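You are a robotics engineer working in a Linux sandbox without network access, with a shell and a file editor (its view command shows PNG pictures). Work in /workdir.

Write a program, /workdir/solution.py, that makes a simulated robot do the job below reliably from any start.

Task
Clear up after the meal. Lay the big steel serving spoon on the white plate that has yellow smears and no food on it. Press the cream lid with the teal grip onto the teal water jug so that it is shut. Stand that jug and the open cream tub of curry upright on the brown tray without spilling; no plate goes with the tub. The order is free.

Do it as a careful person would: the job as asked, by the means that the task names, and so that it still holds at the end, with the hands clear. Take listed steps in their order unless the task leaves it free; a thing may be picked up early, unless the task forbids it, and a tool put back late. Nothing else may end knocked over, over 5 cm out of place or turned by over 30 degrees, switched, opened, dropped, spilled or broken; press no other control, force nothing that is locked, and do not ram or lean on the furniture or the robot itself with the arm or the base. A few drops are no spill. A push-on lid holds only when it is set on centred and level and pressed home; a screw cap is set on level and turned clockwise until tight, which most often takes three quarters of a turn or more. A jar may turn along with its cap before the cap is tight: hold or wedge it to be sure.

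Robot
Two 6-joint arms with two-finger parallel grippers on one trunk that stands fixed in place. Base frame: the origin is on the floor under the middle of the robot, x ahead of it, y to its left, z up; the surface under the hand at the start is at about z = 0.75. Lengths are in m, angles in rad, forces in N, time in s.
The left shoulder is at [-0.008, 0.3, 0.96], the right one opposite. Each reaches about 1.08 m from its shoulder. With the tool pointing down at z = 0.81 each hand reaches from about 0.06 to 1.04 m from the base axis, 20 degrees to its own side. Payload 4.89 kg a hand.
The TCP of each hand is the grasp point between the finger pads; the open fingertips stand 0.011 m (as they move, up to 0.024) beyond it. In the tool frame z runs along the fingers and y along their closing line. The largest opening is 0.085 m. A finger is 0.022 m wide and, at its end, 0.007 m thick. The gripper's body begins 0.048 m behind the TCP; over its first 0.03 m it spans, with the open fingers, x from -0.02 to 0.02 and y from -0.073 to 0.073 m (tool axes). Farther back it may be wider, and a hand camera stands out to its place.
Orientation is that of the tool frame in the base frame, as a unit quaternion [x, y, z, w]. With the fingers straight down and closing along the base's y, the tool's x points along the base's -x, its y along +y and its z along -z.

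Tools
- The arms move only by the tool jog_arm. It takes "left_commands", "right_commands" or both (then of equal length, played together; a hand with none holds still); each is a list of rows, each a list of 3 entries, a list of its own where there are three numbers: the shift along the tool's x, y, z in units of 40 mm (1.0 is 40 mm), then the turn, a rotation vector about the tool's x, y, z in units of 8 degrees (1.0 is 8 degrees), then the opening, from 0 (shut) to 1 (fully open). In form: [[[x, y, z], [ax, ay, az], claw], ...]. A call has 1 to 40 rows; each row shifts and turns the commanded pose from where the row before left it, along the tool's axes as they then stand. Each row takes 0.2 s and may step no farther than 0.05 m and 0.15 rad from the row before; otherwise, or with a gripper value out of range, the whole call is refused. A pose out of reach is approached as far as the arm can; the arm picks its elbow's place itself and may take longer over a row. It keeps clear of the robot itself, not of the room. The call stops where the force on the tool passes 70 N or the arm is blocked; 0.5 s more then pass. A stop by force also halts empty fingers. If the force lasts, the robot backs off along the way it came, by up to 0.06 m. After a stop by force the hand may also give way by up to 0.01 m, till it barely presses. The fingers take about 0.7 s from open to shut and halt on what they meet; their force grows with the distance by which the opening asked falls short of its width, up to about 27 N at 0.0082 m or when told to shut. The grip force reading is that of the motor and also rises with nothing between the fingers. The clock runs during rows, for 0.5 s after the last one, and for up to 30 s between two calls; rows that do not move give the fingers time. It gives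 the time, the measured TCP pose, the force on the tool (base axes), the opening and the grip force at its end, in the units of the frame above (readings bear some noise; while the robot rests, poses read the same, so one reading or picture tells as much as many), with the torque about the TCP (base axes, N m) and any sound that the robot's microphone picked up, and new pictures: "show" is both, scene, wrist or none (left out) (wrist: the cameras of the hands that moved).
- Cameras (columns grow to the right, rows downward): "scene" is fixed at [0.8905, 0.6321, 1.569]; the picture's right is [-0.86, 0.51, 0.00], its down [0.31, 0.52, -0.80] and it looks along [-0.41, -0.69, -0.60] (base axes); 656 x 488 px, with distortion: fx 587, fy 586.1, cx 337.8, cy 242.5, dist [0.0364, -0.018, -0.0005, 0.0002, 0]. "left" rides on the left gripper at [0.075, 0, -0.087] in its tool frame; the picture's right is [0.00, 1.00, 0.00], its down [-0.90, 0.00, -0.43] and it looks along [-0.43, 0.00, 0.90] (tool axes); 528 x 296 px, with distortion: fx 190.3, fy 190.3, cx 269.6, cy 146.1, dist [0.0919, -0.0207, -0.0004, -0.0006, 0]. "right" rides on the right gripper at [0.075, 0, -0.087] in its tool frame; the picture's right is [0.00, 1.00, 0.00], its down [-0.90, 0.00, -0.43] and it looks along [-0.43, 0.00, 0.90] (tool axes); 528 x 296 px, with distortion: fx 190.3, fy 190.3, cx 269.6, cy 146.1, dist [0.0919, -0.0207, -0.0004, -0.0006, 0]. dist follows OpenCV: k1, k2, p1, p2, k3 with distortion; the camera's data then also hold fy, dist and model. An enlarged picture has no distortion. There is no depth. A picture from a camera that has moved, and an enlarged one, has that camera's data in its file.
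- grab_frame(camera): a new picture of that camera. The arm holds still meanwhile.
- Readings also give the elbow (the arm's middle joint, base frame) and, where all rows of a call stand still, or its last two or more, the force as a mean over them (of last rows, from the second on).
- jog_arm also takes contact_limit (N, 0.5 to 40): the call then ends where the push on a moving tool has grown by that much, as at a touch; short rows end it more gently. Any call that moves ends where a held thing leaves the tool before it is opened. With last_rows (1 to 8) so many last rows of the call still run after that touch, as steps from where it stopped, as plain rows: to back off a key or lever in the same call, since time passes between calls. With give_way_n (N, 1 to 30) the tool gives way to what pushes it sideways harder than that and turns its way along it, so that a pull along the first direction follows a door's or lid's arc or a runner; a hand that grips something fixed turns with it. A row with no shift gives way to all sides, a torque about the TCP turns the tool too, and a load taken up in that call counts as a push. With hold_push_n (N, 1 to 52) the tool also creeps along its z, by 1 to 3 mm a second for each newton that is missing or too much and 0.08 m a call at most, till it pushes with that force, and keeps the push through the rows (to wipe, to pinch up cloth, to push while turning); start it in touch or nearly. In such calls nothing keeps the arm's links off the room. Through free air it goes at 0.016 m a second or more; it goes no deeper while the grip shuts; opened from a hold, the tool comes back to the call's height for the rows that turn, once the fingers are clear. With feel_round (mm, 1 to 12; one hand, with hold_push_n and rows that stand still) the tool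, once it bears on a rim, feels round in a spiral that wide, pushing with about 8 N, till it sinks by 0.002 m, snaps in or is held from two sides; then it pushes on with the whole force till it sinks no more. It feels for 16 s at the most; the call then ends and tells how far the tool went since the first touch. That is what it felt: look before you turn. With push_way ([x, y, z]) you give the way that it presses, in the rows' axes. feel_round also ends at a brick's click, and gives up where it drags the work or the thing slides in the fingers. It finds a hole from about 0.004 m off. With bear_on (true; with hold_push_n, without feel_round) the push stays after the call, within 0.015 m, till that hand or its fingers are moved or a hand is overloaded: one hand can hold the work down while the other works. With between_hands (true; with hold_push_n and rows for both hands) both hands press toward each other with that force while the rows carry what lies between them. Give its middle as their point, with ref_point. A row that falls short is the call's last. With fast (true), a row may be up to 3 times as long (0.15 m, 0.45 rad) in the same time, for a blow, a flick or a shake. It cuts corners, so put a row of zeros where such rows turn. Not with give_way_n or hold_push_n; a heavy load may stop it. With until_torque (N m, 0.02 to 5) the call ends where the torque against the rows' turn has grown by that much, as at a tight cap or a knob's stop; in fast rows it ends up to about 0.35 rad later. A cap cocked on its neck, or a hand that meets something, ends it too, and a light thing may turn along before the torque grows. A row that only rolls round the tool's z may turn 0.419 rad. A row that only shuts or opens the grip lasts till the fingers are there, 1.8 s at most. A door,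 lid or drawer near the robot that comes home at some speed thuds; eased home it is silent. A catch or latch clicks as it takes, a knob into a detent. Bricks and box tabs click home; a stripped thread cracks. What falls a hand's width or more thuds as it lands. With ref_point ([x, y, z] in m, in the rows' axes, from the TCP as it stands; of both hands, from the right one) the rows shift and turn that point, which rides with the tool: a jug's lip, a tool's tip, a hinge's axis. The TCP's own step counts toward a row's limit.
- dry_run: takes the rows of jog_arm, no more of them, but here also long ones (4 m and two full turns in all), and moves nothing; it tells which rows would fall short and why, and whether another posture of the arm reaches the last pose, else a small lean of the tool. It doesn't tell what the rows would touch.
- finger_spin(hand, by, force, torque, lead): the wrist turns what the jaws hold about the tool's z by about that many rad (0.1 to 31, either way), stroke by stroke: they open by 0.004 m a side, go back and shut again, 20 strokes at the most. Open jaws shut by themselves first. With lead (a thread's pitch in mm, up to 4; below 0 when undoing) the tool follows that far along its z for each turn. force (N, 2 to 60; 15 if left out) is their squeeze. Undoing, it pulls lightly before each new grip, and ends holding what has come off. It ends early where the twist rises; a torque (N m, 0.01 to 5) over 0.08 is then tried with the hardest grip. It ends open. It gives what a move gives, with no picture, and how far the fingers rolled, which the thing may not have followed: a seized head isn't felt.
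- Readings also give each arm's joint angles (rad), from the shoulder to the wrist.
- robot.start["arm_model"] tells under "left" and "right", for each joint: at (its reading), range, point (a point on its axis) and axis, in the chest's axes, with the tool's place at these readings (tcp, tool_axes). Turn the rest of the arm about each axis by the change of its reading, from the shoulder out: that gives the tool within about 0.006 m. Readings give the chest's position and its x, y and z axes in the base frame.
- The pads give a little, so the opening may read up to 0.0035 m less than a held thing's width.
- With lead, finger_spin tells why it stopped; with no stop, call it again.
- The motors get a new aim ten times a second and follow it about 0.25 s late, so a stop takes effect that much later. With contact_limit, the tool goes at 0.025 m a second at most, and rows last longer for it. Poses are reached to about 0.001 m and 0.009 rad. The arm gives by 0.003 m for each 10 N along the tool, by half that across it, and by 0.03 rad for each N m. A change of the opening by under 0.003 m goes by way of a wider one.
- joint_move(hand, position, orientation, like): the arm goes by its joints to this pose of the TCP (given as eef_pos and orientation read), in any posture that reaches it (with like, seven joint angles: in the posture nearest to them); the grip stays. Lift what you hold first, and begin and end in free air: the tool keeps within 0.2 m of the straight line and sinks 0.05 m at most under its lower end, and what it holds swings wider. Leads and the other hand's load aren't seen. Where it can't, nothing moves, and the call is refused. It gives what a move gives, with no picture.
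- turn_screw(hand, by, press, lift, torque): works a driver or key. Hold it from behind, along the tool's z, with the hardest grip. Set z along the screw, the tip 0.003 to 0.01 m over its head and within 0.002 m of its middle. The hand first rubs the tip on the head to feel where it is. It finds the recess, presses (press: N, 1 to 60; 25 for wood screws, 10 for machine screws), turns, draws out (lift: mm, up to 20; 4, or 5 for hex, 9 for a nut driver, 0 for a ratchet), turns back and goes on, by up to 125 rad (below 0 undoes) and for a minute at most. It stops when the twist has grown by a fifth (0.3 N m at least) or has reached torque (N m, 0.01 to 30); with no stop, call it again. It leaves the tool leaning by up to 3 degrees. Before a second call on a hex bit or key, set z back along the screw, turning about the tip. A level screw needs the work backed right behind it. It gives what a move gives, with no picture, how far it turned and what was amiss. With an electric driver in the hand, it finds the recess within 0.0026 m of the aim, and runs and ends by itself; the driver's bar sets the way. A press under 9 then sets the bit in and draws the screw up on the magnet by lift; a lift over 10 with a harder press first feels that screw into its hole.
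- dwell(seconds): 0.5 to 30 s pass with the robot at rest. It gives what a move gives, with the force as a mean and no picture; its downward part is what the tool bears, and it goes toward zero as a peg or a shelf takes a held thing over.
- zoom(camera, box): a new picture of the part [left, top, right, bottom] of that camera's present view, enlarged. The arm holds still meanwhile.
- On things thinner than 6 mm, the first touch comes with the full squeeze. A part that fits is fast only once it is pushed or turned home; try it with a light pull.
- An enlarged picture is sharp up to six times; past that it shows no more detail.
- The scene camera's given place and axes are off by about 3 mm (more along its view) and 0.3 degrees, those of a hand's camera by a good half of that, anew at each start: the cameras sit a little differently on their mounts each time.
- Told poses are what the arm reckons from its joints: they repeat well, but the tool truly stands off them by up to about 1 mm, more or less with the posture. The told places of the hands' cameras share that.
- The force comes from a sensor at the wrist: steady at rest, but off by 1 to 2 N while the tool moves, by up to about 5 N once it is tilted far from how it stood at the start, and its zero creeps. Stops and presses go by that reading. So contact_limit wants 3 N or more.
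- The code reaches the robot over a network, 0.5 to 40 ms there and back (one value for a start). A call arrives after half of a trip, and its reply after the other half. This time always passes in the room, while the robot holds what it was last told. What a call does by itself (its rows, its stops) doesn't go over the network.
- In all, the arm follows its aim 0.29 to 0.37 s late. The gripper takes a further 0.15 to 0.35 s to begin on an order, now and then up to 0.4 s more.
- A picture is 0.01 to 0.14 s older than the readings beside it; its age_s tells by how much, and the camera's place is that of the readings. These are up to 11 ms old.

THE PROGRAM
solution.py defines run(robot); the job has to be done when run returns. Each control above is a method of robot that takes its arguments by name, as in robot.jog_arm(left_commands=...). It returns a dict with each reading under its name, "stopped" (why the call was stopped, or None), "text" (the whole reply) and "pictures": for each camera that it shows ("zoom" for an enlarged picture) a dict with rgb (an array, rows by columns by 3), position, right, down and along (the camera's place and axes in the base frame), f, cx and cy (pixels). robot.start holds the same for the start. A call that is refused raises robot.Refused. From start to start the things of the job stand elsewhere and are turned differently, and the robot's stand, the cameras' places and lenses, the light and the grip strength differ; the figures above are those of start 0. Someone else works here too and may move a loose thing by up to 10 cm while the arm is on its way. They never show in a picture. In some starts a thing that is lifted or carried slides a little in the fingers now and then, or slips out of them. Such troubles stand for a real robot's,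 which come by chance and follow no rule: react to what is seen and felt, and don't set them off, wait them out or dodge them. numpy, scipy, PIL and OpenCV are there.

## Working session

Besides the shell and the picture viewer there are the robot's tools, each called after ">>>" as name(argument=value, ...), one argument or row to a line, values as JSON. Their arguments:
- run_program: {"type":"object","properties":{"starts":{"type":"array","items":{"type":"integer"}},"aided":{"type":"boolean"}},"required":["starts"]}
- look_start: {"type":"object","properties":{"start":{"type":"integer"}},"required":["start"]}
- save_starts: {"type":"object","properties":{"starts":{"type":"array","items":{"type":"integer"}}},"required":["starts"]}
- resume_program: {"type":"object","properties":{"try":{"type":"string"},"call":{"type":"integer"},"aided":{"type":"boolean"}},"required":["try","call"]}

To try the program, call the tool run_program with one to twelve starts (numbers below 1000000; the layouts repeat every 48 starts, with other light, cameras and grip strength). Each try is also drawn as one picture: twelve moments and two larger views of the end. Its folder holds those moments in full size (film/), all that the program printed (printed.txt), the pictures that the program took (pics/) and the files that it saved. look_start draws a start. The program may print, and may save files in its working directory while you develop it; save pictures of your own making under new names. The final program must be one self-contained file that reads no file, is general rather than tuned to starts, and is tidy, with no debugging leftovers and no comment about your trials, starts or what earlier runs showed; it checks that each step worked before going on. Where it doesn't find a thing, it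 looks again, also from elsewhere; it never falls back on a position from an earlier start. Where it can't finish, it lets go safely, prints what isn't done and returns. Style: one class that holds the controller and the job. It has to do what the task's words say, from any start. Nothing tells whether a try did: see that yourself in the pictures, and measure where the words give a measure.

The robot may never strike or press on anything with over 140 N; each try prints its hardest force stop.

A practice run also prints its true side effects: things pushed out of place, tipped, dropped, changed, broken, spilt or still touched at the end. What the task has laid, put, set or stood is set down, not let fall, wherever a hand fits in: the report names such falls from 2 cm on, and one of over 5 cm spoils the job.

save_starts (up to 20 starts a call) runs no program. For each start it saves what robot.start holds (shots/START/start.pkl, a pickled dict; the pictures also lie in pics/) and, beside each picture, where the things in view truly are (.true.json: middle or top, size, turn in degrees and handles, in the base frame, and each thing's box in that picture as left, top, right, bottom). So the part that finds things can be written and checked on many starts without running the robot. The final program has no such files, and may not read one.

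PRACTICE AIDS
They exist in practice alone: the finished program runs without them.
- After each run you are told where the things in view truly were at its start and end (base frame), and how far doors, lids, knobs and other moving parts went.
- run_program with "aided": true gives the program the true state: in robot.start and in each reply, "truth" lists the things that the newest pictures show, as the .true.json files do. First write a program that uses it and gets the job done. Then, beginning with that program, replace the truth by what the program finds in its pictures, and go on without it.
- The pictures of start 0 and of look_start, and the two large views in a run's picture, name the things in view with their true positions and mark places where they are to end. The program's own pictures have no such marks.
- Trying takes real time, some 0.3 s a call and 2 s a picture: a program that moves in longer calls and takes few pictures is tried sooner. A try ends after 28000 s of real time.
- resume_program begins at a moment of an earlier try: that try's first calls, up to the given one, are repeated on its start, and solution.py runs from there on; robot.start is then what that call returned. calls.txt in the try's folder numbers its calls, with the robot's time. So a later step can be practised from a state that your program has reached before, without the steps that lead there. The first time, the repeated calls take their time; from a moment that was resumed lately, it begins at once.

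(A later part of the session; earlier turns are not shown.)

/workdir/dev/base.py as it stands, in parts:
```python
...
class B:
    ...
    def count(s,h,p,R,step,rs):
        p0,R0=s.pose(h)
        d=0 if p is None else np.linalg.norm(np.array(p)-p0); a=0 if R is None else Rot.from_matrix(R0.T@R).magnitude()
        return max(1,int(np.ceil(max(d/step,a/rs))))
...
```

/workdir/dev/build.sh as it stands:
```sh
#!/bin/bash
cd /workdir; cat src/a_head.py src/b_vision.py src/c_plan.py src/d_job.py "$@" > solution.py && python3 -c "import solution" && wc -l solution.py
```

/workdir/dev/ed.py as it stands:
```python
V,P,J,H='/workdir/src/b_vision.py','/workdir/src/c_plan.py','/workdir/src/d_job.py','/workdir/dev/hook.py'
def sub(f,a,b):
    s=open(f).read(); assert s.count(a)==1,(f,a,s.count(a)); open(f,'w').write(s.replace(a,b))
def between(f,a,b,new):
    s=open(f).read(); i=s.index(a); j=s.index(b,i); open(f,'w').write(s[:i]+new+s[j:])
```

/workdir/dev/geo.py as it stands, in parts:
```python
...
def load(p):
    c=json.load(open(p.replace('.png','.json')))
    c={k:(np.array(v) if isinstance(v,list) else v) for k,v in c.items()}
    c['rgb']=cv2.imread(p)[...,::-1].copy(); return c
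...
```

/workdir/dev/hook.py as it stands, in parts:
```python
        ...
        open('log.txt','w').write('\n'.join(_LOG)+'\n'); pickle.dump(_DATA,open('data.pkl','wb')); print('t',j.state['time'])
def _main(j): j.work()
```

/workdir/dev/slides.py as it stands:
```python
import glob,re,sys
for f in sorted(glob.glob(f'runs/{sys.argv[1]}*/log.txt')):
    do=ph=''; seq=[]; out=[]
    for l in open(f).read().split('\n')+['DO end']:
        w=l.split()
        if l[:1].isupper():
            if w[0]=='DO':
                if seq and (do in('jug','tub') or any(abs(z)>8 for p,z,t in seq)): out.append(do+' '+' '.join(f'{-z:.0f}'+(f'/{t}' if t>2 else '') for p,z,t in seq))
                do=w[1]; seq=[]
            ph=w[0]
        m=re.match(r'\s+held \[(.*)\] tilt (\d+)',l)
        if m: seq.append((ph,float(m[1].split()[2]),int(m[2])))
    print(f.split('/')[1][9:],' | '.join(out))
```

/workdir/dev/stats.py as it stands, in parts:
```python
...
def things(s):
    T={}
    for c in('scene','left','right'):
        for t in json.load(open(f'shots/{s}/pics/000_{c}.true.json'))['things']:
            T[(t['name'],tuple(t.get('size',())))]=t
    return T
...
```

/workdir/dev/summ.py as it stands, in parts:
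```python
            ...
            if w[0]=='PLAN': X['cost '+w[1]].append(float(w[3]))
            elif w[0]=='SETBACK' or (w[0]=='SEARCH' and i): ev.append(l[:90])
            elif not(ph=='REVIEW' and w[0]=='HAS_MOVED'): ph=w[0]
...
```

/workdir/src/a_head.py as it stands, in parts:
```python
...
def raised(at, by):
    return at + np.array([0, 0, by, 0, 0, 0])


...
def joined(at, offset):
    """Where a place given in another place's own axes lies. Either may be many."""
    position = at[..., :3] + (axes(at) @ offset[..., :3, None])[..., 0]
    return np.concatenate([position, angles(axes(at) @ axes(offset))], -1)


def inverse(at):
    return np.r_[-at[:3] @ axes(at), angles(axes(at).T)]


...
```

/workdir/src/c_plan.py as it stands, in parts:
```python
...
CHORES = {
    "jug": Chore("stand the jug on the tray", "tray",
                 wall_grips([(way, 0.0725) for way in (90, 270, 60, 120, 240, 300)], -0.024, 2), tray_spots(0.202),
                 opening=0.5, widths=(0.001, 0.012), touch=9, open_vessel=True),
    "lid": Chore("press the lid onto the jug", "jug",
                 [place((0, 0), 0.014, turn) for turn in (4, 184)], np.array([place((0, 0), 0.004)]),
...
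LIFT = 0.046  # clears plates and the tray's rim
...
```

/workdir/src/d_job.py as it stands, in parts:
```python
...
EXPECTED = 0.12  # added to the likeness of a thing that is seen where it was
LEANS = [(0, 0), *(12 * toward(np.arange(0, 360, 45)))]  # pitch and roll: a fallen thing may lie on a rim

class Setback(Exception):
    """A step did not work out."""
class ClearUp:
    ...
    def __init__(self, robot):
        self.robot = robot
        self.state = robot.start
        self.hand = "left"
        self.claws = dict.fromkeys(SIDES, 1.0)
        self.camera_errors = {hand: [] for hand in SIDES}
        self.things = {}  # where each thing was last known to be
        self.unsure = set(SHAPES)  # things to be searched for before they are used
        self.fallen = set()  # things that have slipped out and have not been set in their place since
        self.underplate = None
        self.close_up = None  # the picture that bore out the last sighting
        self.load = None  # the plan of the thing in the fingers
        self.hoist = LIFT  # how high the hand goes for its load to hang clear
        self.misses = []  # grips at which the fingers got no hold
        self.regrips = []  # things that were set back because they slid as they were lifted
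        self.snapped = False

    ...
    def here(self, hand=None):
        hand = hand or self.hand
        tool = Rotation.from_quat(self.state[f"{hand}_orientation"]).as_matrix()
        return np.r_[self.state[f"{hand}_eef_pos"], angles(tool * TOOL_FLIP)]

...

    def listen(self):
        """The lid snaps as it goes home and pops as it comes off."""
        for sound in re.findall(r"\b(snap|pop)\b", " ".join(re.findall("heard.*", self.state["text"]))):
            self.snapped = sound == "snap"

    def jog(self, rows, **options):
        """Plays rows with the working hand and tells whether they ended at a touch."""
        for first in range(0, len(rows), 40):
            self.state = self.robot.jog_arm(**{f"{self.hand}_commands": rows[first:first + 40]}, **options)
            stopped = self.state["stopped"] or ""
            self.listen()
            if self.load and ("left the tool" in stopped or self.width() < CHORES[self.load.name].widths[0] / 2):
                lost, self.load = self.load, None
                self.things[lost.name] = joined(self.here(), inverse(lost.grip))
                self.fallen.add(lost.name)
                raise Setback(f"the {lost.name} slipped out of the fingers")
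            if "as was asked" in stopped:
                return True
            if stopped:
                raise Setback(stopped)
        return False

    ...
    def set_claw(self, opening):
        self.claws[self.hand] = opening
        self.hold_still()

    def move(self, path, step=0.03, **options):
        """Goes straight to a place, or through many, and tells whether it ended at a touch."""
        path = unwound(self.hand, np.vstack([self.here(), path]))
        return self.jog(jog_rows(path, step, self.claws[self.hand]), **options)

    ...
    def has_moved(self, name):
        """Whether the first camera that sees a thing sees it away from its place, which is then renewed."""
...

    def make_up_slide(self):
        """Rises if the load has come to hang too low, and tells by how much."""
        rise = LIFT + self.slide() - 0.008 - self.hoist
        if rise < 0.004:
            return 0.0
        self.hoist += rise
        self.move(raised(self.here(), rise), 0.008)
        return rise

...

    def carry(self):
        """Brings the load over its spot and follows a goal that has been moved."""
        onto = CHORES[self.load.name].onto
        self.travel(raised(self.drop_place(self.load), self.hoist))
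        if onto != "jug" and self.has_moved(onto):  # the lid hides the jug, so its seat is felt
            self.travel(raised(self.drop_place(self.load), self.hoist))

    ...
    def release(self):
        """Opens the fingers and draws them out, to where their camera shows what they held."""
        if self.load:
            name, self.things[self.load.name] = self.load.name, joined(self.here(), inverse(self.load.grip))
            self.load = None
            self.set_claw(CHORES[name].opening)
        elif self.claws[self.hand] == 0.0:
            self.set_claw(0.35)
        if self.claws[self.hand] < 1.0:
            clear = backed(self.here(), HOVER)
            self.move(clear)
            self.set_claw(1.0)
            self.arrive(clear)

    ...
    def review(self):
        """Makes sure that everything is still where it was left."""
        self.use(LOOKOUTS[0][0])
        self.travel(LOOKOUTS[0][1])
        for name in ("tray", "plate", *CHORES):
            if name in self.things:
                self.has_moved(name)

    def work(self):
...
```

```bash
cd /workdir/dev && python3 - <<'E'
from ed import *
between(J,'    def make_up_slide(self):','    def carry(self):','''    def ask_regrip(self):
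        """Has the load set down right where it is and gripped anew, unless that has not helped before."""
        name = self.load.name
        if self.regrips.count(name) < 3:
            self.regrips.append(name)
            self.things[name] = raised(self.load_place(), -self.hoist)
            raise Setback(f"the {name} has slid in the fingers")

    def make_up_slide(self):
        """Rises if the load has come to hang too low, and tells by how much."""
        slide = self.slide()
        if self.load.name == "jug" and slide > 0.025:  # it would swing by its rim
            self.astray.add("jug")
            self.ask_regrip()
        rise = LIFT + slide - 0.008 - self.hoist
        if rise < 0.004:
            return 0.0
        self.hoist += rise
        self.move(raised(self.here(), rise), 0.008)
        return rise

    def lift(self):
        self.hoist = LIFT
        self.move(raised(self.here(), LIFT), 0.008)
        if self.slide() > 0.011:
            self.ask_regrip()

''')
sub(J,'''                lost, self.load = self.load, None
                self.things[lost.name] = joined(self.here(), inverse(lost.grip))
                self.fallen.add(lost.name)
                raise Setback(f"the {lost.name} slipped out of the fingers")
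''','''                name = self.unload()
                self.astray.add(name)
                raise Setback(f"the {name} slipped out of the fingers")
''')
sub(J,'''    def listen(self):''','''    def load_place(self):
        return joined(self.here(), inverse(self.load.grip))

    def unload(self):
        """Notes where the load has left the fingers and gives its name."""
        name = self.load.name
        self.things[name], self.load = self.load_place(), None
        return name

    def listen(self):''')
sub(J,'''            name, self.things[self.load.name] = self.load.name, joined(self.here(), inverse(self.load.grip))
            self.load = None
            self.set_claw(CHORES[name].opening)
''','''            self.set_claw(CHORES[self.unload()].opening)
''')
sub(J,'things that have slipped out and have not been set in their place since','things that have come down on their way, perhaps askew')
sub(J,'a fallen thing may lie on a rim','a thing astray may lie on a rim')
s=open(J).read().replace('self.fallen','self.astray'); open(J,'w').write(s)
sub(J,'''            if name in self.things:
                self.has_moved(name)''','''            if name in self.things and not (name == "jug" and self.snapped):  # a shut jug goes with its lid
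                self.has_moved(name)''')
open('slid.py','w').write('''
def _main(j):
    rng=np.random.default_rng(int(j.robot.start['pictures']['scene']['f']*1000)); k=[int(rng.integers(3,6))]; slide=j.slide
    def slide2():
        if j.load.name=='jug':
            k[0]-=1
            if k[0]==0: print('fake slide',j.here()); return .03
        return slide()
    j.slide=slide2; j.work()
''')
s=open('summ.py').read().replace("(w[0]=='SEARCH' and i)","(w[0]=='SEARCH' and len(w)==2)"); open('summ.py','w').write(s)
E
cd .. && dev/build.sh dev/hook.py dev/slid.py
```

```text
1060 solution.py
```

>>> run_program(
  starts=[150,151,152,153,154,157],
  aided=true,
)

```text
start 150: the program ran to its end; ended at 224 s after 157 calls; force stops 0; side effects: none; picture: runs/020_start150/film.png
truly, at the start (base frame, m): serving spoon middle [0.717, -0.157, 0.78], turned -125.0 degrees; curry plate middle [0.296, -0.217, 0.764], turned -50.0 degrees; water jug middle [0.46, -0.314, 0.859], turned 28.0 degrees; canteen tray middle [0.602, 0.172, 0.761], turned -177.0 degrees; food tub middle [0.749, -0.345, 0.788], turned -52.0 degrees; jug lid middle [0.551, -0.47, 0.997], turned 2.0 degrees; water jug middle [0.529, -0.471, 0.869], turned 2.0 degrees; potato piece middle [0.727, -0.347, 0.777], turned -128.0 degrees; chicken piece middle [0.756, -0.366, 0.776], turned -28.0 degrees; jug lid middle [0.47, -0.106, 0.764], turned -90.0 degrees; chicken piece middle [0.758, -0.328, 0.777], turned -50.0 degrees; underplate middle [0.752, -0.341, 0.764], turned -70.0 degrees
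truly, at the end (base frame, m): serving spoon middle [0.307, -0.226, 0.777], turned -44.0 degrees; curry plate middle [0.296, -0.217, 0.764], turned -50.0 degrees; water jug middle [0.493, 0.161, 0.863], turned 33.0 degrees; canteen tray middle [0.602, 0.172, 0.761], turned -177.0 degrees; food tub middle [0.712, 0.138, 0.787], turned -162.0 degrees; jug lid middle [0.551, -0.47, 0.997], turned 2.0 degrees
fake slide [ 0.437 -0.21   0.992 27.66  -0.257 -1.833]
Setback: the jug has slid in the fingers.
All done.
t 224.4

start 151: the program ran to its end; ended at 259 s after 192 calls; force stops 0; side effects: none; picture: runs/020_start151/film.png
truly, at the start (base frame, m): serving spoon middle [0.767, -0.057, 0.78], turned -125.0 degrees; curry plate middle [0.346, -0.117, 0.764], turned -50.0 degrees; water jug middle [0.51, -0.214, 0.859], turned 28.0 degrees; canteen tray middle [0.49, 0.31, 0.761], turned -168.0 degrees; food tub middle [0.799, -0.245, 0.788], turned -52.0 degrees; jug lid middle [0.601, -0.37, 0.997], turned 2.0 degrees; water jug middle [0.579, -0.371, 0.869], turned 2.0 degrees; potato piece middle [0.776, -0.247, 0.777], turned -128.0 degrees; chicken piece middle [0.806, -0.266, 0.776], turned -28.0 degrees; chicken piece middle [0.808, -0.228, 0.777], turned -50.0 degrees; underplate middle [0.802, -0.241, 0.764], turned -70.0 degrees; yoghurt plate middle [0.346, -0.305, 0.764], turned -15.0 degrees; chicken scrap middle [0.701, -0.059, 0.767], turned -70.0 degrees; chicken bone middle [0.695, -0.039, 0.766], turned -142.0 degrees; chicken scrap middle [0.68, -0.032, 0.765], turned -117.0 degrees; jug lid middle [0.52, -0.006, 0.764], turned -90.0 degrees
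truly, at the end (base frame, m): serving spoon middle [0.36, -0.131, 0.777], turned -43.0 degrees; curry plate middle [0.349, -0.121, 0.764], turned -46.0 degrees; water jug middle [0.372, 0.328, 0.863], turned 30.0 degrees; canteen tray middle [0.49, 0.31, 0.761], turned -168.0 degrees; food tub middle [0.595, 0.3, 0.787], turned 132.0 degrees; jug lid middle [0.394, 0.341, 0.974], turned 32.0 degrees
fake slide [ 0.45  -0.004  0.995 25.905 -0.07  -2.251]
Setback: the jug has slid in the fingers.
Setback: the lid has slid in the fingers.
All done.
t 258.9

start 152: the program ran to its end; ended at 233 s after 174 calls; force stops 0; side effects: none; picture: runs/020_start152/film.png
truly, at the start (base frame, m): serving spoon middle [0.717, -0.107, 0.78], turned -125.0 degrees; curry plate middle [0.296, -0.167, 0.764], turned -50.0 degrees; water jug middle [0.46, -0.264, 0.859], turned 28.0 degrees; canteen tray middle [0.552, 0.254, 0.761], turned 174.0 degrees; food tub middle [0.749, -0.295, 0.788], turned -52.0 degrees; jug lid middle [0.551, -0.42, 0.997], turned 2.0 degrees; water jug middle [0.529, -0.421, 0.869], turned 2.0 degrees; potato piece middle [0.726, -0.297, 0.777], turned -128.0 degrees; chicken scrap middle [0.651, -0.109, 0.767], turned -70.0 degrees; chicken piece middle [0.758, -0.278, 0.777], turned -50.0 degrees; chicken piece middle [0.756, -0.316, 0.776], turned -28.0 degrees; jug lid middle [0.47, -0.056, 0.764], turned -90.0 degrees; chicken bone middle [0.645, -0.089, 0.766], turned -142.0 degrees; chicken scrap middle [0.63, -0.082, 0.765], turned -117.0 degrees; underplate middle [0.752, -0.291, 0.764], turned -70.0 degrees; bread plate middle [0.675, -0.105, 0.764], turned -80.0 degrees
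truly, at the end (base frame, m): serving spoon middle [0.307, -0.177, 0.777], turned -44.0 degrees; curry plate middle [0.296, -0.167, 0.764], turned -50.0 degrees; water jug middle [0.652, 0.288, 0.863], turned -21.0 degrees; canteen tray middle [0.552, 0.254, 0.761], turned 174.0 degrees; food tub middle [0.445, 0.224, 0.787], turned -35.0 degrees; jug lid middle [0.551, -0.42, 0.997], turned 2.0 degrees
fake slide [ 0.431  0.004  0.994 24.712 -0.167 -1.913]
Setback: the jug has slid in the fingers.
All done.
t 232.6

start 153: the program ran to its end; ended at 237 s after 169 calls; force stops 0; side effects: none; picture: runs/020_start153/film.png
truly, at the start (base frame, m): serving spoon middle [0.717, -0.107, 0.78], turned -125.0 degrees; curry plate middle [0.296, -0.167, 0.764], turned -50.0 degrees; water jug middle [0.46, -0.264, 0.859], turned 28.0 degrees; canteen tray middle [0.518, 0.27, 0.761], turned -170.0 degrees; food tub middle [0.749, -0.295, 0.788], turned -52.0 degrees; jug lid middle [0.551, -0.42, 0.997], turned 2.0 degrees; water jug middle [0.529, -0.421, 0.869], turned 2.0 degrees; potato piece middle [0.726, -0.297, 0.777], turned -128.0 degrees; chicken piece middle [0.756, -0.316, 0.776], turned -28.0 degrees; chicken piece middle [0.758, -0.278, 0.777], turned -50.0 degrees; underplate middle [0.752, -0.291, 0.764], turned -70.0 degrees; chicken scrap middle [0.651, -0.109, 0.767], turned -70.0 degrees; bread plate middle [0.675, -0.105, 0.764], turned -80.0 degrees; chicken scrap middle [0.672, -0.095, 0.765], turned -105.0 degrees; chicken bone middle [0.645, -0.089, 0.766], turned -142.0 degrees; tub lid middle [0.825, -0.5, 0.754], turned -82.0 degrees
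truly, at the end (base frame, m): serving spoon middle [0.304, -0.179, 0.777], turned -48.0 degrees; curry plate middle [0.296, -0.167, 0.764], turned -50.0 degrees; water jug middle [0.403, 0.246, 0.863], turned 26.0 degrees; canteen tray middle [0.518, 0.27, 0.761], turned -170.0 degrees; food tub middle [0.625, 0.244, 0.787], turned -141.0 degrees; jug lid middle [0.551, -0.42, 0.997], turned 2.0 degrees
fake slide [ 0.432 -0.157  0.992 26.129 -0.118 -2.027]
Setback: the jug has slid in the fingers.
All done.
t 237.2

start 154: the program ran to its end; ended at 239 s after 176 calls; force stops 0; side effects: none; picture: runs/020_start154/film.png
truly, at the start (base frame, m): serving spoon middle [0.767, -0.107, 0.78], turned -125.0 degrees; curry plate middle [0.346, -0.167, 0.764], turned -50.0 degrees; water jug middle [0.51, -0.264, 0.859], turned 28.0 degrees; canteen tray middle [0.558, 0.261, 0.761], turned -175.0 degrees; food tub middle [0.799, -0.295, 0.788], turned -52.0 degrees; jug lid middle [0.601, -0.42, 0.997], turned 2.0 degrees; water jug middle [0.579, -0.421, 0.869], turned 2.0 degrees; yoghurt plate middle [0.346, -0.355, 0.764], turned -15.0 degrees; potato piece middle [0.776, -0.297, 0.777], turned -128.0 degrees; jug lid middle [0.52, -0.056, 0.764], turned -90.0 degrees; toothpick holder middle [0.329, -0.011, 0.764], turned -46.0 degrees; paper scrap middle [0.375, -0.597, 0.751], its own corners [[0.378, -0.564, 0.75], [0.342, -0.605, 0.75], [0.373, -0.631, 0.75], [0.408, -0.589, 0.75]], 100% lying open; chicken piece middle [0.806, -0.316, 0.776], turned -28.0 degrees; chicken piece middle [0.808, -0.278, 0.777], turned -50.0 degrees; holder cap middle [0.305, -0.034, 0.764], turned -49.0 degrees; underplate middle [0.802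, -0.291, 0.764], turned -70.0 degrees
truly, at the end (base frame, m): serving spoon middle [0.36, -0.176, 0.776], turned -39.0 degrees; curry plate middle [0.346, -0.167, 0.764], turned -50.0 degrees; water jug middle [0.656, 0.318, 0.863], turned 4.0 degrees; canteen tray middle [0.558, 0.261, 0.761], turned -175.0 degrees; food tub middle [0.462, 0.194, 0.787], turned -26.0 degrees; jug lid middle [0.601, -0.42, 0.997], turned 2.0 degrees
fake slide [ 0.466  0.003  0.993 24.014 -0.019 -2.113]
Setback: the jug has slid in the fingers.
All done.
t 239.0

start 157: the program ran to its end; ended at 287 s after 187 calls; force stops 0; side effects: none; picture: runs/020_start157/film.png
truly, at the start (base frame, m): serving spoon middle [0.767, -0.107, 0.78], turned -125.0 degrees; curry plate middle [0.346, -0.167, 0.764], turned -50.0 degrees; water jug middle [0.51, -0.264, 0.859], turned 28.0 degrees; canteen tray middle [0.632, 0.223, 0.761], turned 179.0 degrees; food tub middle [0.799, -0.295, 0.788], turned -52.0 degrees; jug lid middle [0.601, -0.42, 0.997], turned 2.0 degrees; water jug middle [0.579, -0.421, 0.869], turned 2.0 degrees; jug lid middle [0.52, -0.056, 0.764], turned -90.0 degrees; chicken scrap middle [0.68, -0.082, 0.765], turned -117.0 degrees; chicken bone middle [0.695, -0.089, 0.766], turned -142.0 degrees; yoghurt plate middle [0.346, -0.355, 0.764], turned -15.0 degrees; toothpick holder middle [0.329, -0.011, 0.764], turned -46.0 degrees; chicken scrap middle [0.701, -0.109, 0.767], turned -70.0 degrees; chicken scrap middle [0.722, -0.095, 0.765], turned -105.0 degrees; flatbread piece middle [0.715, -0.092, 0.758]; bread plate middle [0.725, -0.105, 0.764], turned -80.0 degrees
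truly, at the end (base frame, m): serving spoon middle [0.352, -0.174, 0.777], turned -46.0 degrees; curry plate middle [0.346, -0.167, 0.764], turned -50.0 degrees; water jug middle [0.737, 0.256, 0.863], turned 102.0 degrees; canteen tray middle [0.632, 0.223, 0.761], turned 179.0 degrees; food tub middle [0.525, 0.192, 0.787], turned -32.0 degrees; jug lid middle [0.601, -0.42, 0.997], turned 2.0 degrees
fake slide [ 0.528  0.004  0.994 27.653  0.132 -1.974]
Setback: the jug has slid in the fingers.
Setback: the jug has slid in the fingers.
All done.
t 286.6
```

```bash
cd /workdir && python3 dev/summ.py 020 | grep -v "^('.*', '\(DO\|RELEASE\|REVIEW\)')" | cut -c1-170; python3 dev/slides.py 020; dev/build.sh; awk 'length>120{print FILENAME": "FNR": "length}' solution.py; python3 -m pyflakes solution.py 2>&1 | head -3; cp solution.py dev/v1.py
```

```text
020_start150
   SETBACK the jug has slid in the fingers
   GRASP tub MOVED ('food tub', 0.136) [0.749, -0.345, 0.788] -52.0 -> [0.745, -0.348, 0.789] -52.0 0
020_start151
   CARRY jug MOVED ('curry plate', 0.185) [0.346, -0.117, 0.764] -50.0 -> [0.356, -0.12, 0.778] -45.0 17
   SETBACK the jug has slid in the fingers
   RELEASE jug MOVED ('water jug', 0.229) [0.476, -0.074, 0.875] 33.0 -> [0.477, -0.081, 0.874] 33.0 4
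   GRASP jug MOVED ('curry plate', 0.185) [0.358, -0.121, 0.78] -45.0 -> [0.355, -0.119, 0.777] -47.0 16
   GRASP jug MOVED ('water jug', 0.229) [0.477, -0.081, 0.874] 33.0 -> [0.478, -0.085, 0.877] 32.0 2
   LIFT jug MOVED ('curry plate', 0.185) [0.355, -0.119, 0.777] -47.0 -> [0.349, -0.121, 0.764] -46.0 0
   SETBACK the lid has slid in the fingers
020_start152
   SETBACK the jug has slid in the fingers
   RELEASE jug MOVED ('water jug', 0.229) [0.454, -0.065, 0.888] 28.0 -> [0.419, -0.056, 0.881] -20.0 10
020_start153
   SETBACK the jug has slid in the fingers
   GRASP tub MOVED ('food tub', 0.136) [0.749, -0.295, 0.788] -52.0 -> [0.752, -0.298, 0.788] -51.0 0
020_start154
   SETBACK the jug has slid in the fingers
   RELEASE jug MOVED ('water jug', 0.229) [0.488, -0.066, 0.888] 26.0 -> [0.456, -0.064, 0.878] 5.0 10
     -> has_moved True
     -> has_moved True
020_start157
   SETBACK the jug has slid in the fingers
   RELEASE jug MOVED ('water jug', 0.229) [0.554, -0.064, 0.888] 28.0 -> [0.578, -0.025, 0.88] 86.0 10
   RELEASE jug MOVED ('water jug', 0.229) [0.578, -0.025, 0.88] 86.0 -> [0.577, -0.019, 0.879] 88.0 10
   GRASP jug MOVED ('water jug', 0.229) [0.577, -0.019, 0.879] 88.0 -> [0.58, -0.022, 0.882] 85.0 7
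   SETBACK the jug has slid in the fingers
   RELEASE jug MOVED ('water jug', 0.229) [0.581, -0.022, 0.882] 85.0 -> [0.586, -0.009, 0.877] 100.0 10
   RELEASE jug MOVED ('water jug', 0.229) [0.586, -0.009, 0.877] 100.0 -> [0.606, -0.004, 0.874] 101.0 18
   RELEASE jug MOVED ('jug lid', 0.182) [0.52, -0.057, 0.764] -90.0 -> [0.522, -0.055, 0.774] -90.0 7
   SEARCH jug
('jug', 'SEARCH') 6 low [0.91 0.92 0.94 0.94] med 0.94 false [] err [2.1 2.  2.  1.4]
('lid', 'SEARCH') 6 low [0.99 0.99 0.99 0.99] med 0.99 false [] err [ 3.2   2.2   0.77 89.91]
('other jug', 'SEARCH') 6 low [0.94 0.96 0.97 0.98] med 0.98 false [] err [1.6 4.8 0.  0. ]
('plate', 'HAS_MOVED') 12 low [0.57 0.66 0.67 0.68] med 0.75 false [0.4] err [1.3 1.7 1.  0. ]
('plate', 'SEARCH') 6 low [0.89 0.89 0.91 0.91] med 0.91 false [] err [2.4 3.7 0.  0. ]
('spoon', 'SEARCH') 6 low [0.69 0.71 0.76 0.78] med 0.77 false [0.46 0.47] err [ 7.   7.6 16.   1. ]
('tray', 'HAS_MOVED') 24 low [0.3  0.42 0.43 0.44] med 0.55 false [0.43 0.55] err [ 4.5 10.1  0.   0.6]
('tray', 'SEARCH') 6 low [0.77 0.77 0.82 0.88] med 0.85 false [] err [4.8 7.8 0.  0.8]
('tub', 'SEARCH') 6 low [0.89 0.93 0.94 0.94] med 0.94 false [] err [3.5 3.2 1.  1.1]
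('jug', 'measure') 13 [0.5  0.72 0.74 0.74] [29.83 13.47 21.84]
('jug', 'seen_grip') 61 [0.36 0.44 0.64 0.65] [29.46 20.11 20.8 ]
('lid', 'measure') 7 [0.72 0.74 0.74 0.77] [1.35 1.28 2.14]
('lid', 'seen_grip') 13 [0.5  0.58 0.6  0.61] [2.02 1.57 1.83]
('spoon', 'measure') 6 [0.6  0.64 0.66 0.7 ] [1.74 1.58 4.97]
('tub', 'measure') 6 [0.85 0.85 0.88 0.88] [1.94 2.83 1.38]
('tub', 'seen_grip') 47 [0.51 0.55 0.56 0.66] [9.95 4.42 3.94]
{'cost jug': (0.9, 3.2), 'lower jug': (-3.5, 46.1), 'cost lid': (0.3, 0.4), 'lower lid': (-0.2, 16.4), 'cost spoon': (0.3, 2.0), 'lower spoon': (-1.1, 1.8), 'cost tub': (
150 jug 3 3 2 | jug 1 2 2 1 2 2 3 2 | tub 0 0 0 1 1 -0 0
151 jug 0 0 36 | jug -0 0 -0 -0 -0 -1 -1 -1 | lid 18 18 | tub 2 2 3 9 8 8 10 7
152 jug -1 0 -0 1 0 | jug 26/11 23/10 19/8 12/5 6/3 2 1 0 | tub 1 1 1 1 2 1 2 2 2 0
153 jug 0 -0 -0 | jug -0 -0 0 -0 -1 -0 0 -0 | tub 1 2 2 1 2 2 2 3 0
154 jug 1 0 1 1 -0 | jug 25/11 24/10 19/8 14/6 7/3 3 1 0 | tub 4 3 4 3 3 3 3 3 3 6
157 jug 1 1 2 2 2 | jug 8/7 8/7 | jug 28/17 28 23/15 14/8 5/3 2 1 | tub 4 4 4 3 4 3 4 3 2
977 solution.py
python3.13: No module named pyflakes
```

```bash
cd /workdir && sed -n '/-- handling/,$p' src/d_job.py
```

```text
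    # ------------------------------------------------------------ handling

    def plan(self, name, hands=SIDES):
        """The best plan among the grips that have failed the least."""
        plans = plans_for(self.things, name, hands)
        if not plans:
            self.unsure |= {name, CHORES[name].onto}
            raise Setback(f"no hand has room to carry the {name}")
        misses = [self.misses.count((name, plan.hand, *plan.grip)) for plan in plans]
        plans = [plan for plan, count in zip(plans, misses) if count == min(misses)]
        return min(with_foresight(self.things, plans) if name == "jug" else plans, key=lambda plan: plan.cost)

    def drop_place(self, plan):
        return joined(joined(self.things[CHORES[plan.name].onto], plan.spot), plan.grip)

    def inspect_goal(self, name):
        """Looks closely at what a thing goes onto, with the hand that is to carry it."""
        for _ in range(4):
            plan = self.plan(name)
            self.use(plan.hand)
            self.travel(backed(self.drop_place(plan), HOVER))
            if self.look_at(CHORES[name].onto):
                return
        raise Setback(f"the {CHORES[name].onto} is not seen clearly")

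    def hover(self, name, hands):
        """Brings a hand over a thing until it sees it where it expected it."""
        for _ in range(4):
            plan = self.plan(name, hands)
            self.use(plan.hand)
            self.travel(backed(joined(self.things[name], plan.grip), HOVER))
            if self.look_at(name):
                return plan
        raise Setback(f"the {name} is not seen clearly")

    def measure(self, name):
        """A second, nearer view tells how high a thing lies and whether it leans."""
        frame, form = self.frame(self.hand), SHAPES[name]
        at = fitted([self.close_up, frame], form, self.things[name], (0.001, 0.001, 0.006, 1, 3, 3 * (name != "spoon")))
        if outline_shown(frame, form, at) < 0.4:
            raise Setback(f"the {name} is no longer under the hand")
        at[4:] *= is_leaning(at)
        self.things[name] = at

    def grasp(self, plan):
        name, chore = plan.name, CHORES[plan.name]
        self.claws[self.hand] = chore.opening
        self.move(backed(joined(self.things[name], plan.grip), 0.07))
        self.measure(name)
        grips = joined(self.things[name] * [(1, 1, 1, 1, 1, 1), (1, 1, 1, 1, 0, 0)], plan.grip)
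        leaning, upright = crowding(self.hand, grips, obstacles_among(self.things, name))
        grip = grips[0] if leaning < upright + 0.7 else grips[1]
        self.arrive(backed(grip, 0.06))
        if self.move(grip, 0.005, contact_limit=3.5):
            self.move(backed(self.here(), 0.002))
        if self.here()[2] < grip[2] + 0.018:
            self.set_claw(0.0)
        if not chore.widths[0] < self.width() < chore.widths[1]:
            self.misses.append((name, plan.hand, *plan.grip))
            raise Setback(f"the fingers did not get hold of the {name}")
        self.load = plan

    def seen_grip(self, unseen_slide=0.0):
        """The grip as the hand's camera shows it. A load that it does not make out counts as slid by so much."""
        hand, frame, form = self.here(), self.frame(self.hand), SHAPES[self.load.name]
        found = [(0.42, raised(self.load.grip, unseen_slide))]
        for slid in (0, 0.008, 0.016, 0.024):
            guess = joined(backed(hand, -slid), inverse(self.load.grip))
            at = fitted([frame], form, guess, (0.002, 0.002, 0.002, 0, 0, 0))
            in_view = max(project(frame, spread(at, form.points))[2].mean(), 0.3)
            found.append((outline_shown(frame, form, at) / in_view - 12 * apart(at, guess), joined(inverse(at), hand)))
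        return ranked(found)[0][1]

    def slide(self):
        """How far the load has slid down in the fingers. They hide too much of the spoon to tell."""
        return 0.0 if self.load.name == "spoon" else self.seen_grip(0.035)[2] - self.load.grip[2]

    def ask_regrip(self):
        """Has the load set down right where it is and gripped anew, unless that has not helped before."""
        name = self.load.name
        if self.regrips.count(name) < 3:
            self.regrips.append(name)
            self.things[name] = raised(self.load_place(), -self.hoist)
            raise Setback(f"the {name} has slid in the fingers")

    def make_up_slide(self):
        """Rises if the load has come to hang too low, and tells by how much."""
        slide = self.slide()
        if self.load.name == "jug" and slide > 0.025:  # it would swing by its rim
            self.astray.add("jug")
            self.ask_regrip()
        rise = LIFT + slide - 0.008 - self.hoist
        if rise < 0.004:
            return 0.0
        self.hoist += rise
        self.move(raised(self.here(), rise), 0.008)
        return rise

    def lift(self):
        self.hoist = LIFT
        self.move(raised(self.here(), LIFT), 0.008)
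        if self.slide() > 0.011:
            self.ask_regrip()

    def carry(self):
        """Brings the load over its spot and follows a goal that has been moved."""
        onto = CHORES[self.load.name].onto
        self.travel(raised(self.drop_place(self.load), self.hoist))
        if onto != "jug" and self.has_moved(onto):  # the lid hides the jug, so its seat is felt
            self.travel(raised(self.drop_place(self.load), self.hoist))

    def lower(self, drop):
        """Lowers the load until it is borne and tells how far over the expected height that was."""
        for _ in range(2):  # a very early touch has to be felt twice
            if not self.move(raised(drop, -0.025), 0.003, contact_limit=CHORES[self.load.name].touch):
                raise Setback(f"nothing bears the {self.load.name}")
            if self.here()[2] < drop[2] + 0.022:
                break
        return self.here()[2] - drop[2]

    def press_lid(self):
        seat = self.drop_place(self.load._replace(grip=self.seen_grip()))
        self.arrive(raised(seat, 0.03))
        if self.lower(seat) > 0.006:
            if "lid" in self.astray:  # it hangs askew and settles when it is let go
                return
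            raise Setback("the lid did not sink into the jug's mouth")
        for force in (30, 35, 45):
            self.hold_still(8, hold_push_n=force)
            if self.snapped:
                return
            self.set_claw(CHORES["lid"].opening)  # lets a cocked lid settle
            self.set_claw(0.0)

    def release(self):
        """Opens the fingers and draws them out, to where their camera shows what they held."""
        if self.load:
            self.set_claw(CHORES[self.unload()].opening)
        elif self.claws[self.hand] == 0.0:
            self.set_claw(0.35)
        if self.claws[self.hand] < 1.0:
            clear = backed(self.here(), HOVER)
            self.move(clear)
            self.set_claw(1.0)
            self.arrive(clear)

    def put_back(self):
        """After a setback: sets the load down where it came from, else where it is, and frees the hand."""
        try:
            if self.load:
                home = joined(self.things[self.load.name], self.load.grip)
                if apart(home, self.here()) > 0.01:
                    floor = max(home[2], self.drop_place(self.load)[2])
                    self.move(raised(self.here(), max(0.0, floor + self.hoist - self.here()[2])), 0.01)
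                    self.travel(raised(home, self.hoist))
                self.lower(home)
        except Setback:
            if self.load:
                below = raised(self.here(), TABLE - self.here()[2])
                self.move(below, 0.004, contact_limit=CHORES[self.load.name].touch)
        self.release()

    # ------------------------------------------------------------ the job

    def in_place(self, name):
        onto = CHORES[name].onto
        if self.unsure & {name, onto}:
            return False
        x, y, z = joined(inverse(self.things[onto]), self.things[name])[:3]
        if onto == "tray":
            return abs(x) < 0.135 and abs(y) < 0.08
        return np.hypot(x, y) < 0.06 and abs(z) < 0.03

    def is_done(self, name):
        return self.in_place(name) and name not in self.astray and (name != "lid" or self.snapped)

    def do(self, name):
        onto, hands = CHORES[name].onto, SIDES
        if name == "jug" and self.in_place("lid"):
            raise Setback("the lid covers the jug's rim")
        if name == "lid":
            self.snapped = False
            if not self.is_done("jug"):
                raise Setback("the jug has to stand on the tray first")
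            if not self.in_place("lid"):
                self.inspect_goal(name)
                hands = [self.hand]
        plan = self.hover(name, hands)
        if self.is_done(name):
            return
        self.grasp(plan)
        self.lift()
        self.carry()
        if name == "lid":
            self.press_lid()
        else:
            self.lower(self.drop_place(plan))
        self.release()
        self.astray.discard(name)
        self.look_at(name)
        if name != "lid":
            self.has_moved(onto)
        if not self.is_done(name):
            raise Setback(f"the {name} is not home on the {onto}")

    def attempt(self, step, *arguments):
        """Runs a step and tells whether it worked."""
        try:
            step(*arguments)
            return True
        except (Setback, self.robot.Refused) as trouble:
            print(f"Setback: {trouble}.")
            return False

    def persist(self, name):
        """Tries a chore a few times, as long as its things can be found."""
        for _ in range(5):
            if not self.attempt(self.search, name, CHORES[name].onto):
                return
            if self.is_done(name) or self.attempt(self.do, name):
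                return
            self.attempt(self.put_back)

    def review(self):
        """Makes sure that everything is still where it was left."""
        self.use(LOOKOUTS[0][0])
        self.travel(LOOKOUTS[0][1])
        for name in ("tray", "plate", *CHORES):
            if name in self.things and not (name == "jug" and self.snapped):  # a shut jug goes with its lid
                self.has_moved(name)

    def work(self):
        self.attempt(self.search, *SHAPES)
        for _ in range(2):
            for name in CHORES:
                self.persist(name)
            self.attempt(self.review)
            if all(map(self.is_done, CHORES)):
                break
        self.attempt(self.travel, POSTS[self.hand])
        undone = [chore.words for name, chore in CHORES.items() if not self.is_done(name)]
        print("Not done: " + "; ".join(undone) + "." if undone else "All done.")


def run(robot):
    ClearUp(robot).work()
```

```bash
cd /workdir && dev/build.sh && grep -n "truth\|open(\|pickle\|dev only\|trial\|earlier" solution.py; grep -c "print(" solution.py; md5sum solution.py
```

```text
977 solution.py
2
64cbfa2bc2b71f34c75d172fdb7e4f39  solution.py
```

>>> run_program(
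  starts=[20,21,22,23,24,25,26,27,28,29],
)

```text
start 20: the program ran to its end; ended at 212 s after 159 calls; force stops 0; side effects: none; picture: runs/021_start20/film.png
truly, at the start (base frame, m): serving spoon middle [0.717, -0.157, 0.78], turned -125.0 degrees; curry plate middle [0.296, -0.217, 0.764], turned -50.0 degrees; water jug middle [0.46, -0.314, 0.859], turned 28.0 degrees; canteen tray middle [0.392, 0.293, 0.761], turned 94.0 degrees; food tub middle [0.749, -0.345, 0.788], turned -52.0 degrees; jug lid middle [0.551, -0.47, 0.997], turned 2.0 degrees; water jug middle [0.529, -0.471, 0.869], turned 2.0 degrees; potato piece middle [0.726, -0.347, 0.777], turned -128.0 degrees; chicken piece middle [0.756, -0.366, 0.776], turned -28.0 degrees; chicken piece middle [0.758, -0.328, 0.777], turned -50.0 degrees; underplate middle [0.752, -0.341, 0.764], turned -70.0 degrees; tub lid middle [0.825, -0.55, 0.754], turned -82.0 degrees; jug lid middle [0.47, -0.106, 0.764], turned -90.0 degrees; newspaper sheet middle [0.403, -0.711, 0.751], its own corners [[0.401, -0.582, 0.751], [0.276, -0.688, 0.752], [0.404, -0.84, 0.75], [0.53, -0.734, 0.753]], 100% lying open
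truly, at the end (base frame, m): serving spoon middle [0.306, -0.226, 0.777], turned -43.0 degrees; curry plate middle [0.296, -0.217, 0.764], turned -50.0 degrees; water jug middle [0.374, 0.397, 0.863], turned 21.0 degrees; canteen tray middle [0.392, 0.293, 0.761], turned 94.0 degrees; food tub middle [0.437, 0.194, 0.787], turned -100.0 degrees; jug lid middle [0.551, -0.47, 0.997], turned 2.0 degrees; jug lid middle [0.397, 0.407, 0.974], turned 23.0 degrees
All done.

start 21: the program ran to its end; ended at 204 s after 150 calls; force stops 0; side effects: none; picture: runs/021_start21/film.png
truly, at the start (base frame, m): serving spoon middle [0.717, -0.107, 0.78], turned -125.0 degrees; curry plate middle [0.296, -0.167, 0.764], turned -50.0 degrees; water jug middle [0.46, -0.264, 0.859], turned 28.0 degrees; canteen tray middle [0.467, 0.237, 0.761], turned 171.0 degrees; food tub middle [0.749, -0.295, 0.788], turned -52.0 degrees; jug lid middle [0.551, -0.42, 0.997], turned 2.0 degrees; water jug middle [0.529, -0.421, 0.869], turned 2.0 degrees; jug lid middle [0.47, -0.056, 0.764], turned -90.0 degrees; chicken scrap middle [0.63, -0.082, 0.765], turned -117.0 degrees; chicken bone middle [0.645, -0.089, 0.766], turned -142.0 degrees; potato piece middle [0.726, -0.297, 0.777], turned -128.0 degrees; chicken scrap middle [0.651, -0.109, 0.767], turned -70.0 degrees; chicken scrap middle [0.672, -0.095, 0.765], turned -105.0 degrees; flatbread piece middle [0.665, -0.092, 0.758]; chicken piece middle [0.756, -0.316, 0.776], turned -28.0 degrees; bread plate middle [0.675, -0.105, 0.764], turned -80.0 degrees
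truly, at the end (base frame, m): serving spoon middle [0.309, -0.179, 0.776], turned -44.0 degrees; curry plate middle [0.296, -0.167, 0.764], turned -50.0 degrees; water jug middle [0.36, 0.293, 0.863], turned 22.0 degrees; canteen tray middle [0.467, 0.237, 0.761], turned 171.0 degrees; food tub middle [0.563, 0.189, 0.787], turned 112.0 degrees; jug lid middle [0.551, -0.42, 0.997], turned 2.0 degrees
All done.

start 22: the program ran to its end; ended at 201 s after 160 calls; force stops 0; side effects: none; picture: runs/021_start22/film.png
truly, at the start (base frame, m): serving spoon middle [0.717, -0.057, 0.78], turned -125.0 degrees; curry plate middle [0.296, -0.117, 0.764], turned -50.0 degrees; water jug middle [0.46, -0.214, 0.859], turned 28.0 degrees; canteen tray middle [0.555, 0.298, 0.761], turned 4.0 degrees; food tub middle [0.749, -0.245, 0.788], turned -52.0 degrees; jug lid middle [0.551, -0.37, 0.997], turned 2.0 degrees; water jug middle [0.529, -0.371, 0.869], turned 2.0 degrees; potato piece middle [0.726, -0.247, 0.777], turned -128.0 degrees; chicken piece middle [0.756, -0.266, 0.776], turned -28.0 degrees; jug lid middle [0.47, -0.006, 0.764], turned -90.0 degrees; chicken piece middle [0.758, -0.228, 0.777], turned -50.0 degrees; underplate middle [0.752, -0.241, 0.764], turned -70.0 degrees; chicken scrap middle [0.63, -0.032, 0.765], turned -117.0 degrees; chicken bone middle [0.645, -0.039, 0.766], turned -142.0 degrees; chicken scrap middle [0.651, -0.059, 0.767], turned -70.0 degrees; chicken scrap middle [0.672, -0.045, 0.765], turned -105.0 degrees
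truly, at the end (base frame, m): serving spoon middle [0.304, -0.127, 0.777], turned -47.0 degrees; curry plate middle [0.296, -0.117, 0.764], turned -50.0 degrees; water jug middle [0.654, 0.303, 0.863], turned 37.0 degrees; canteen tray middle [0.555, 0.298, 0.761], turned 4.0 degrees; food tub middle [0.454, 0.293, 0.787], turned 19.0 degrees; jug lid middle [0.551, -0.37, 0.997], turned 2.0 degrees
All done.

start 23: the program ran to its end; ended at 256 s after 189 calls; force stops 0; side effects: none; picture: runs/021_start23/film.png
truly, at the start (base frame, m): serving spoon middle [0.717, -0.107, 0.78], turned -125.0 degrees; curry plate middle [0.296, -0.167, 0.764], turned -50.0 degrees; water jug middle [0.46, -0.264, 0.859], turned 28.0 degrees; canteen tray middle [0.455, 0.249, 0.761], turned -2.0 degrees; food tub middle [0.749, -0.295, 0.788], turned -52.0 degrees; jug lid middle [0.551, -0.42, 0.997], turned 2.0 degrees; water jug middle [0.529, -0.421, 0.869], turned 2.0 degrees; jug lid middle [0.47, -0.056, 0.764], turned -90.0 degrees; chicken scrap middle [0.63, -0.082, 0.765], turned -117.0 degrees; chicken bone middle [0.645, -0.089, 0.766], turned -142.0 degrees; chicken scrap middle [0.651, -0.109, 0.767], turned -70.0 degrees; chicken scrap middle [0.672, -0.095, 0.765], turned -105.0 degrees; flatbread piece middle [0.665, -0.092, 0.758]; bread plate middle [0.675, -0.105, 0.764], turned -80.0 degrees
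truly, at the end (base frame, m): serving spoon middle [0.306, -0.173, 0.777], turned -45.0 degrees; curry plate middle [0.295, -0.166, 0.764], turned -49.0 degrees; water jug middle [0.346, 0.295, 0.863], turned 28.0 degrees; canteen tray middle [0.455, 0.249, 0.761], turned -2.0 degrees; food tub middle [0.56, 0.214, 0.787], turned 118.0 degrees; jug lid middle [0.551, -0.42, 0.997], turned 2.0 degrees
Setback: the jug has slid in the fingers.
Setback: the jug has slid in the fingers.
All done.

start 24: the program ran to its end; ended at 191 s after 141 calls; force stops 0; side effects: none; picture: runs/021_start24/film.png
truly, at the start (base frame, m): serving spoon middle [0.717, -0.107, 0.78], turned -125.0 degrees; curry plate middle [0.296, -0.167, 0.764], turned -50.0 degrees; water jug middle [0.46, -0.264, 0.859], turned 28.0 degrees; canteen tray middle [0.524, 0.263, 0.761], turned -179.0 degrees; food tub middle [0.749, -0.295, 0.788], turned -52.0 degrees; jug lid middle [0.551, -0.42, 0.997], turned 2.0 degrees; water jug middle [0.529, -0.421, 0.869], turned 2.0 degrees; potato piece middle [0.727, -0.297, 0.777], turned -128.0 degrees; chicken piece middle [0.756, -0.316, 0.776], turned -28.0 degrees; chicken piece middle [0.758, -0.278, 0.777], turned -50.0 degrees; underplate middle [0.752, -0.291, 0.764], turned -70.0 degrees; jug lid middle [0.47, -0.056, 0.764], turned -90.0 degrees; tub lid middle [0.825, -0.5, 0.754], turned -82.0 degrees; chicken scrap middle [0.63, -0.082, 0.765], turned -117.0 degrees; chicken bone middle [0.645, -0.089, 0.766], turned -142.0 degrees
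truly, at the end (base frame, m): serving spoon middle [0.303, -0.177, 0.777], turned -48.0 degrees; curry plate middle [0.296, -0.167, 0.764], turned -50.0 degrees; water jug middle [0.41, 0.3, 0.863], turned 32.0 degrees; canteen tray middle [0.524, 0.263, 0.761], turned -179.0 degrees; food tub middle [0.627, 0.227, 0.787], turned 120.0 degrees; jug lid middle [0.551, -0.42, 0.997], turned 2.0 degrees
All done.

start 25: the program ran to its end; ended at 229 s after 169 calls; force stops 0; side effects: none; picture: runs/021_start25/film.png
truly, at the start (base frame, m): serving spoon middle [0.767, -0.057, 0.78], turned -125.0 degrees; curry plate middle [0.346, -0.117, 0.764], turned -50.0 degrees; water jug middle [0.51, -0.214, 0.859], turned 28.0 degrees; canteen tray middle [0.471, 0.332, 0.761], turned 87.0 degrees; food tub middle [0.799, -0.245, 0.788], turned -52.0 degrees; jug lid middle [0.601, -0.37, 0.997], turned 2.0 degrees; water jug middle [0.579, -0.371, 0.869], turned 2.0 degrees; yoghurt plate middle [0.346, -0.305, 0.764], turned -15.0 degrees
truly, at the end (base frame, m): serving spoon middle [0.353, -0.127, 0.777], turned -48.0 degrees; curry plate middle [0.346, -0.117, 0.764], turned -50.0 degrees; water jug middle [0.506, 0.429, 0.863], turned 30.0 degrees; canteen tray middle [0.471, 0.332, 0.761], turned 87.0 degrees; food tub middle [0.425, 0.229, 0.787], turned 12.0 degrees; jug lid middle [0.528, 0.442, 0.974], turned 30.0 degrees
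Setback: the lid has slid in the fingers.
All done.

start 26: the program ran to its end; ended at 198 s after 151 calls; force stops 0; side effects: none; picture: runs/021_start26/film.png
truly, at the start (base frame, m): serving spoon middle [0.767, -0.057, 0.78], turned -125.0 degrees; curry plate middle [0.346, -0.117, 0.764], turned -50.0 degrees; water jug middle [0.51, -0.214, 0.859], turned 28.0 degrees; canteen tray middle [0.485, 0.297, 0.761], turned -177.0 degrees; food tub middle [0.799, -0.245, 0.788], turned -52.0 degrees; jug lid middle [0.601, -0.37, 0.997], turned 2.0 degrees; water jug middle [0.579, -0.371, 0.869], turned 2.0 degrees; yoghurt plate middle [0.346, -0.305, 0.764], turned -15.0 degrees; jug lid middle [0.52, -0.006, 0.764], turned -90.0 degrees; chicken scrap middle [0.701, -0.059, 0.767], turned -70.0 degrees; chicken scrap middle [0.68, -0.032, 0.765], turned -117.0 degrees; potato piece middle [0.776, -0.247, 0.777], turned -128.0 degrees; chicken bone middle [0.695, -0.039, 0.766], turned -142.0 degrees; chicken scrap middle [0.722, -0.045, 0.765], turned -105.0 degrees; bread plate middle [0.725, -0.055, 0.764], turned -80.0 degrees; flatbread piece middle [0.715, -0.042, 0.758]
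truly, at the end (base frame, m): serving spoon middle [0.353, -0.125, 0.777], turned -44.0 degrees; curry plate middle [0.346, -0.117, 0.764], turned -50.0 degrees; water jug middle [0.37, 0.335, 0.863], turned 31.0 degrees; canteen tray middle [0.485, 0.297, 0.761], turned -177.0 degrees; food tub middle [0.588, 0.269, 0.787], turned 122.0 degrees; jug lid middle [0.392, 0.347, 0.974], turned 30.0 degrees
All done.

start 27: the program ran to its end; ended at 204 s after 159 calls; force stops 0; side effects: none; picture: runs/021_start27/film.png
truly, at the start (base frame, m): serving spoon middle [0.717, -0.107, 0.78], turned -125.0 degrees; curry plate middle [0.296, -0.167, 0.764], turned -50.0 degrees; water jug middle [0.46, -0.264, 0.859], turned 28.0 degrees; canteen tray middle [0.469, 0.285, 0.761], turned 172.0 degrees; food tub middle [0.749, -0.295, 0.788], turned -52.0 degrees; jug lid middle [0.551, -0.42, 0.997], turned 2.0 degrees; water jug middle [0.529, -0.421, 0.869], turned 2.0 degrees; jug lid middle [0.47, -0.056, 0.764], turned -90.0 degrees; chicken scrap middle [0.63, -0.082, 0.765], turned -117.0 degrees; potato piece middle [0.726, -0.297, 0.777], turned -128.0 degrees; chicken bone middle [0.645, -0.089, 0.766], turned -142.0 degrees
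truly, at the end (base frame, m): serving spoon middle [0.304, -0.177, 0.777], turned -44.0 degrees; curry plate middle [0.296, -0.167, 0.764], turned -50.0 degrees; water jug middle [0.364, 0.343, 0.863], turned 24.0 degrees; canteen tray middle [0.469, 0.285, 0.761], turned 172.0 degrees; food tub middle [0.566, 0.237, 0.787], turned 127.0 degrees; jug lid middle [0.551, -0.42, 0.997], turned 2.0 degrees; jug lid middle [0.387, 0.353, 0.974], turned 23.0 degrees
All done.

start 28: the program ran to its end; ended at 209 s after 153 calls; force stops 0; side effects: none; picture: runs/021_start28/film.png
truly, at the start (base frame, m): serving spoon middle [0.717, -0.107, 0.78], turned -125.0 degrees; curry plate middle [0.296, -0.167, 0.764], turned -50.0 degrees; water jug middle [0.46, -0.264, 0.859], turned 28.0 degrees; canteen tray middle [0.482, 0.267, 0.761], turned 173.0 degrees; food tub middle [0.749, -0.295, 0.788], turned -52.0 degrees; jug lid middle [0.551, -0.42, 0.997], turned 2.0 degrees; water jug middle [0.529, -0.421, 0.869], turned 2.0 degrees; jug lid middle [0.47, -0.056, 0.764], turned -90.0 degrees
truly, at the end (base frame, m): serving spoon middle [0.306, -0.177, 0.777], turned -46.0 degrees; curry plate middle [0.296, -0.167, 0.764], turned -50.0 degrees; water jug middle [0.376, 0.318, 0.863], turned 25.0 degrees; canteen tray middle [0.482, 0.267, 0.761], turned 173.0 degrees; food tub middle [0.582, 0.221, 0.787], turned 113.0 degrees; jug lid middle [0.551, -0.42, 0.997], turned 2.0 degrees; jug lid middle [0.399, 0.329, 0.974], turned 23.0 degrees
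All done.

start 29: the program ran to its end; ended at 202 s after 149 calls; force stops 0; side effects: none; picture: runs/021_start29/film.png
truly, at the start (base frame, m): serving spoon middle [0.717, -0.107, 0.78], turned -125.0 degrees; curry plate middle [0.296, -0.167, 0.764], turned -50.0 degrees; water jug middle [0.46, -0.264, 0.859], turned 28.0 degrees; canteen tray middle [0.488, 0.288, 0.761], turned -171.0 degrees; food tub middle [0.749, -0.295, 0.788], turned -52.0 degrees; jug lid middle [0.551, -0.42, 0.997], turned 2.0 degrees; water jug middle [0.529, -0.421, 0.869], turned 2.0 degrees
truly, at the end (base frame, m): serving spoon middle [0.308, -0.177, 0.777], turned -44.0 degrees; curry plate middle [0.296, -0.167, 0.764], turned -50.0 degrees; water jug middle [0.372, 0.308, 0.863], turned 26.0 degrees; canteen tray middle [0.488, 0.288, 0.761], turned -171.0 degrees; food tub middle [0.598, 0.265, 0.787], turned 129.0 degrees; jug lid middle [0.551, -0.42, 0.997], turned 2.0 degrees
All done.
```

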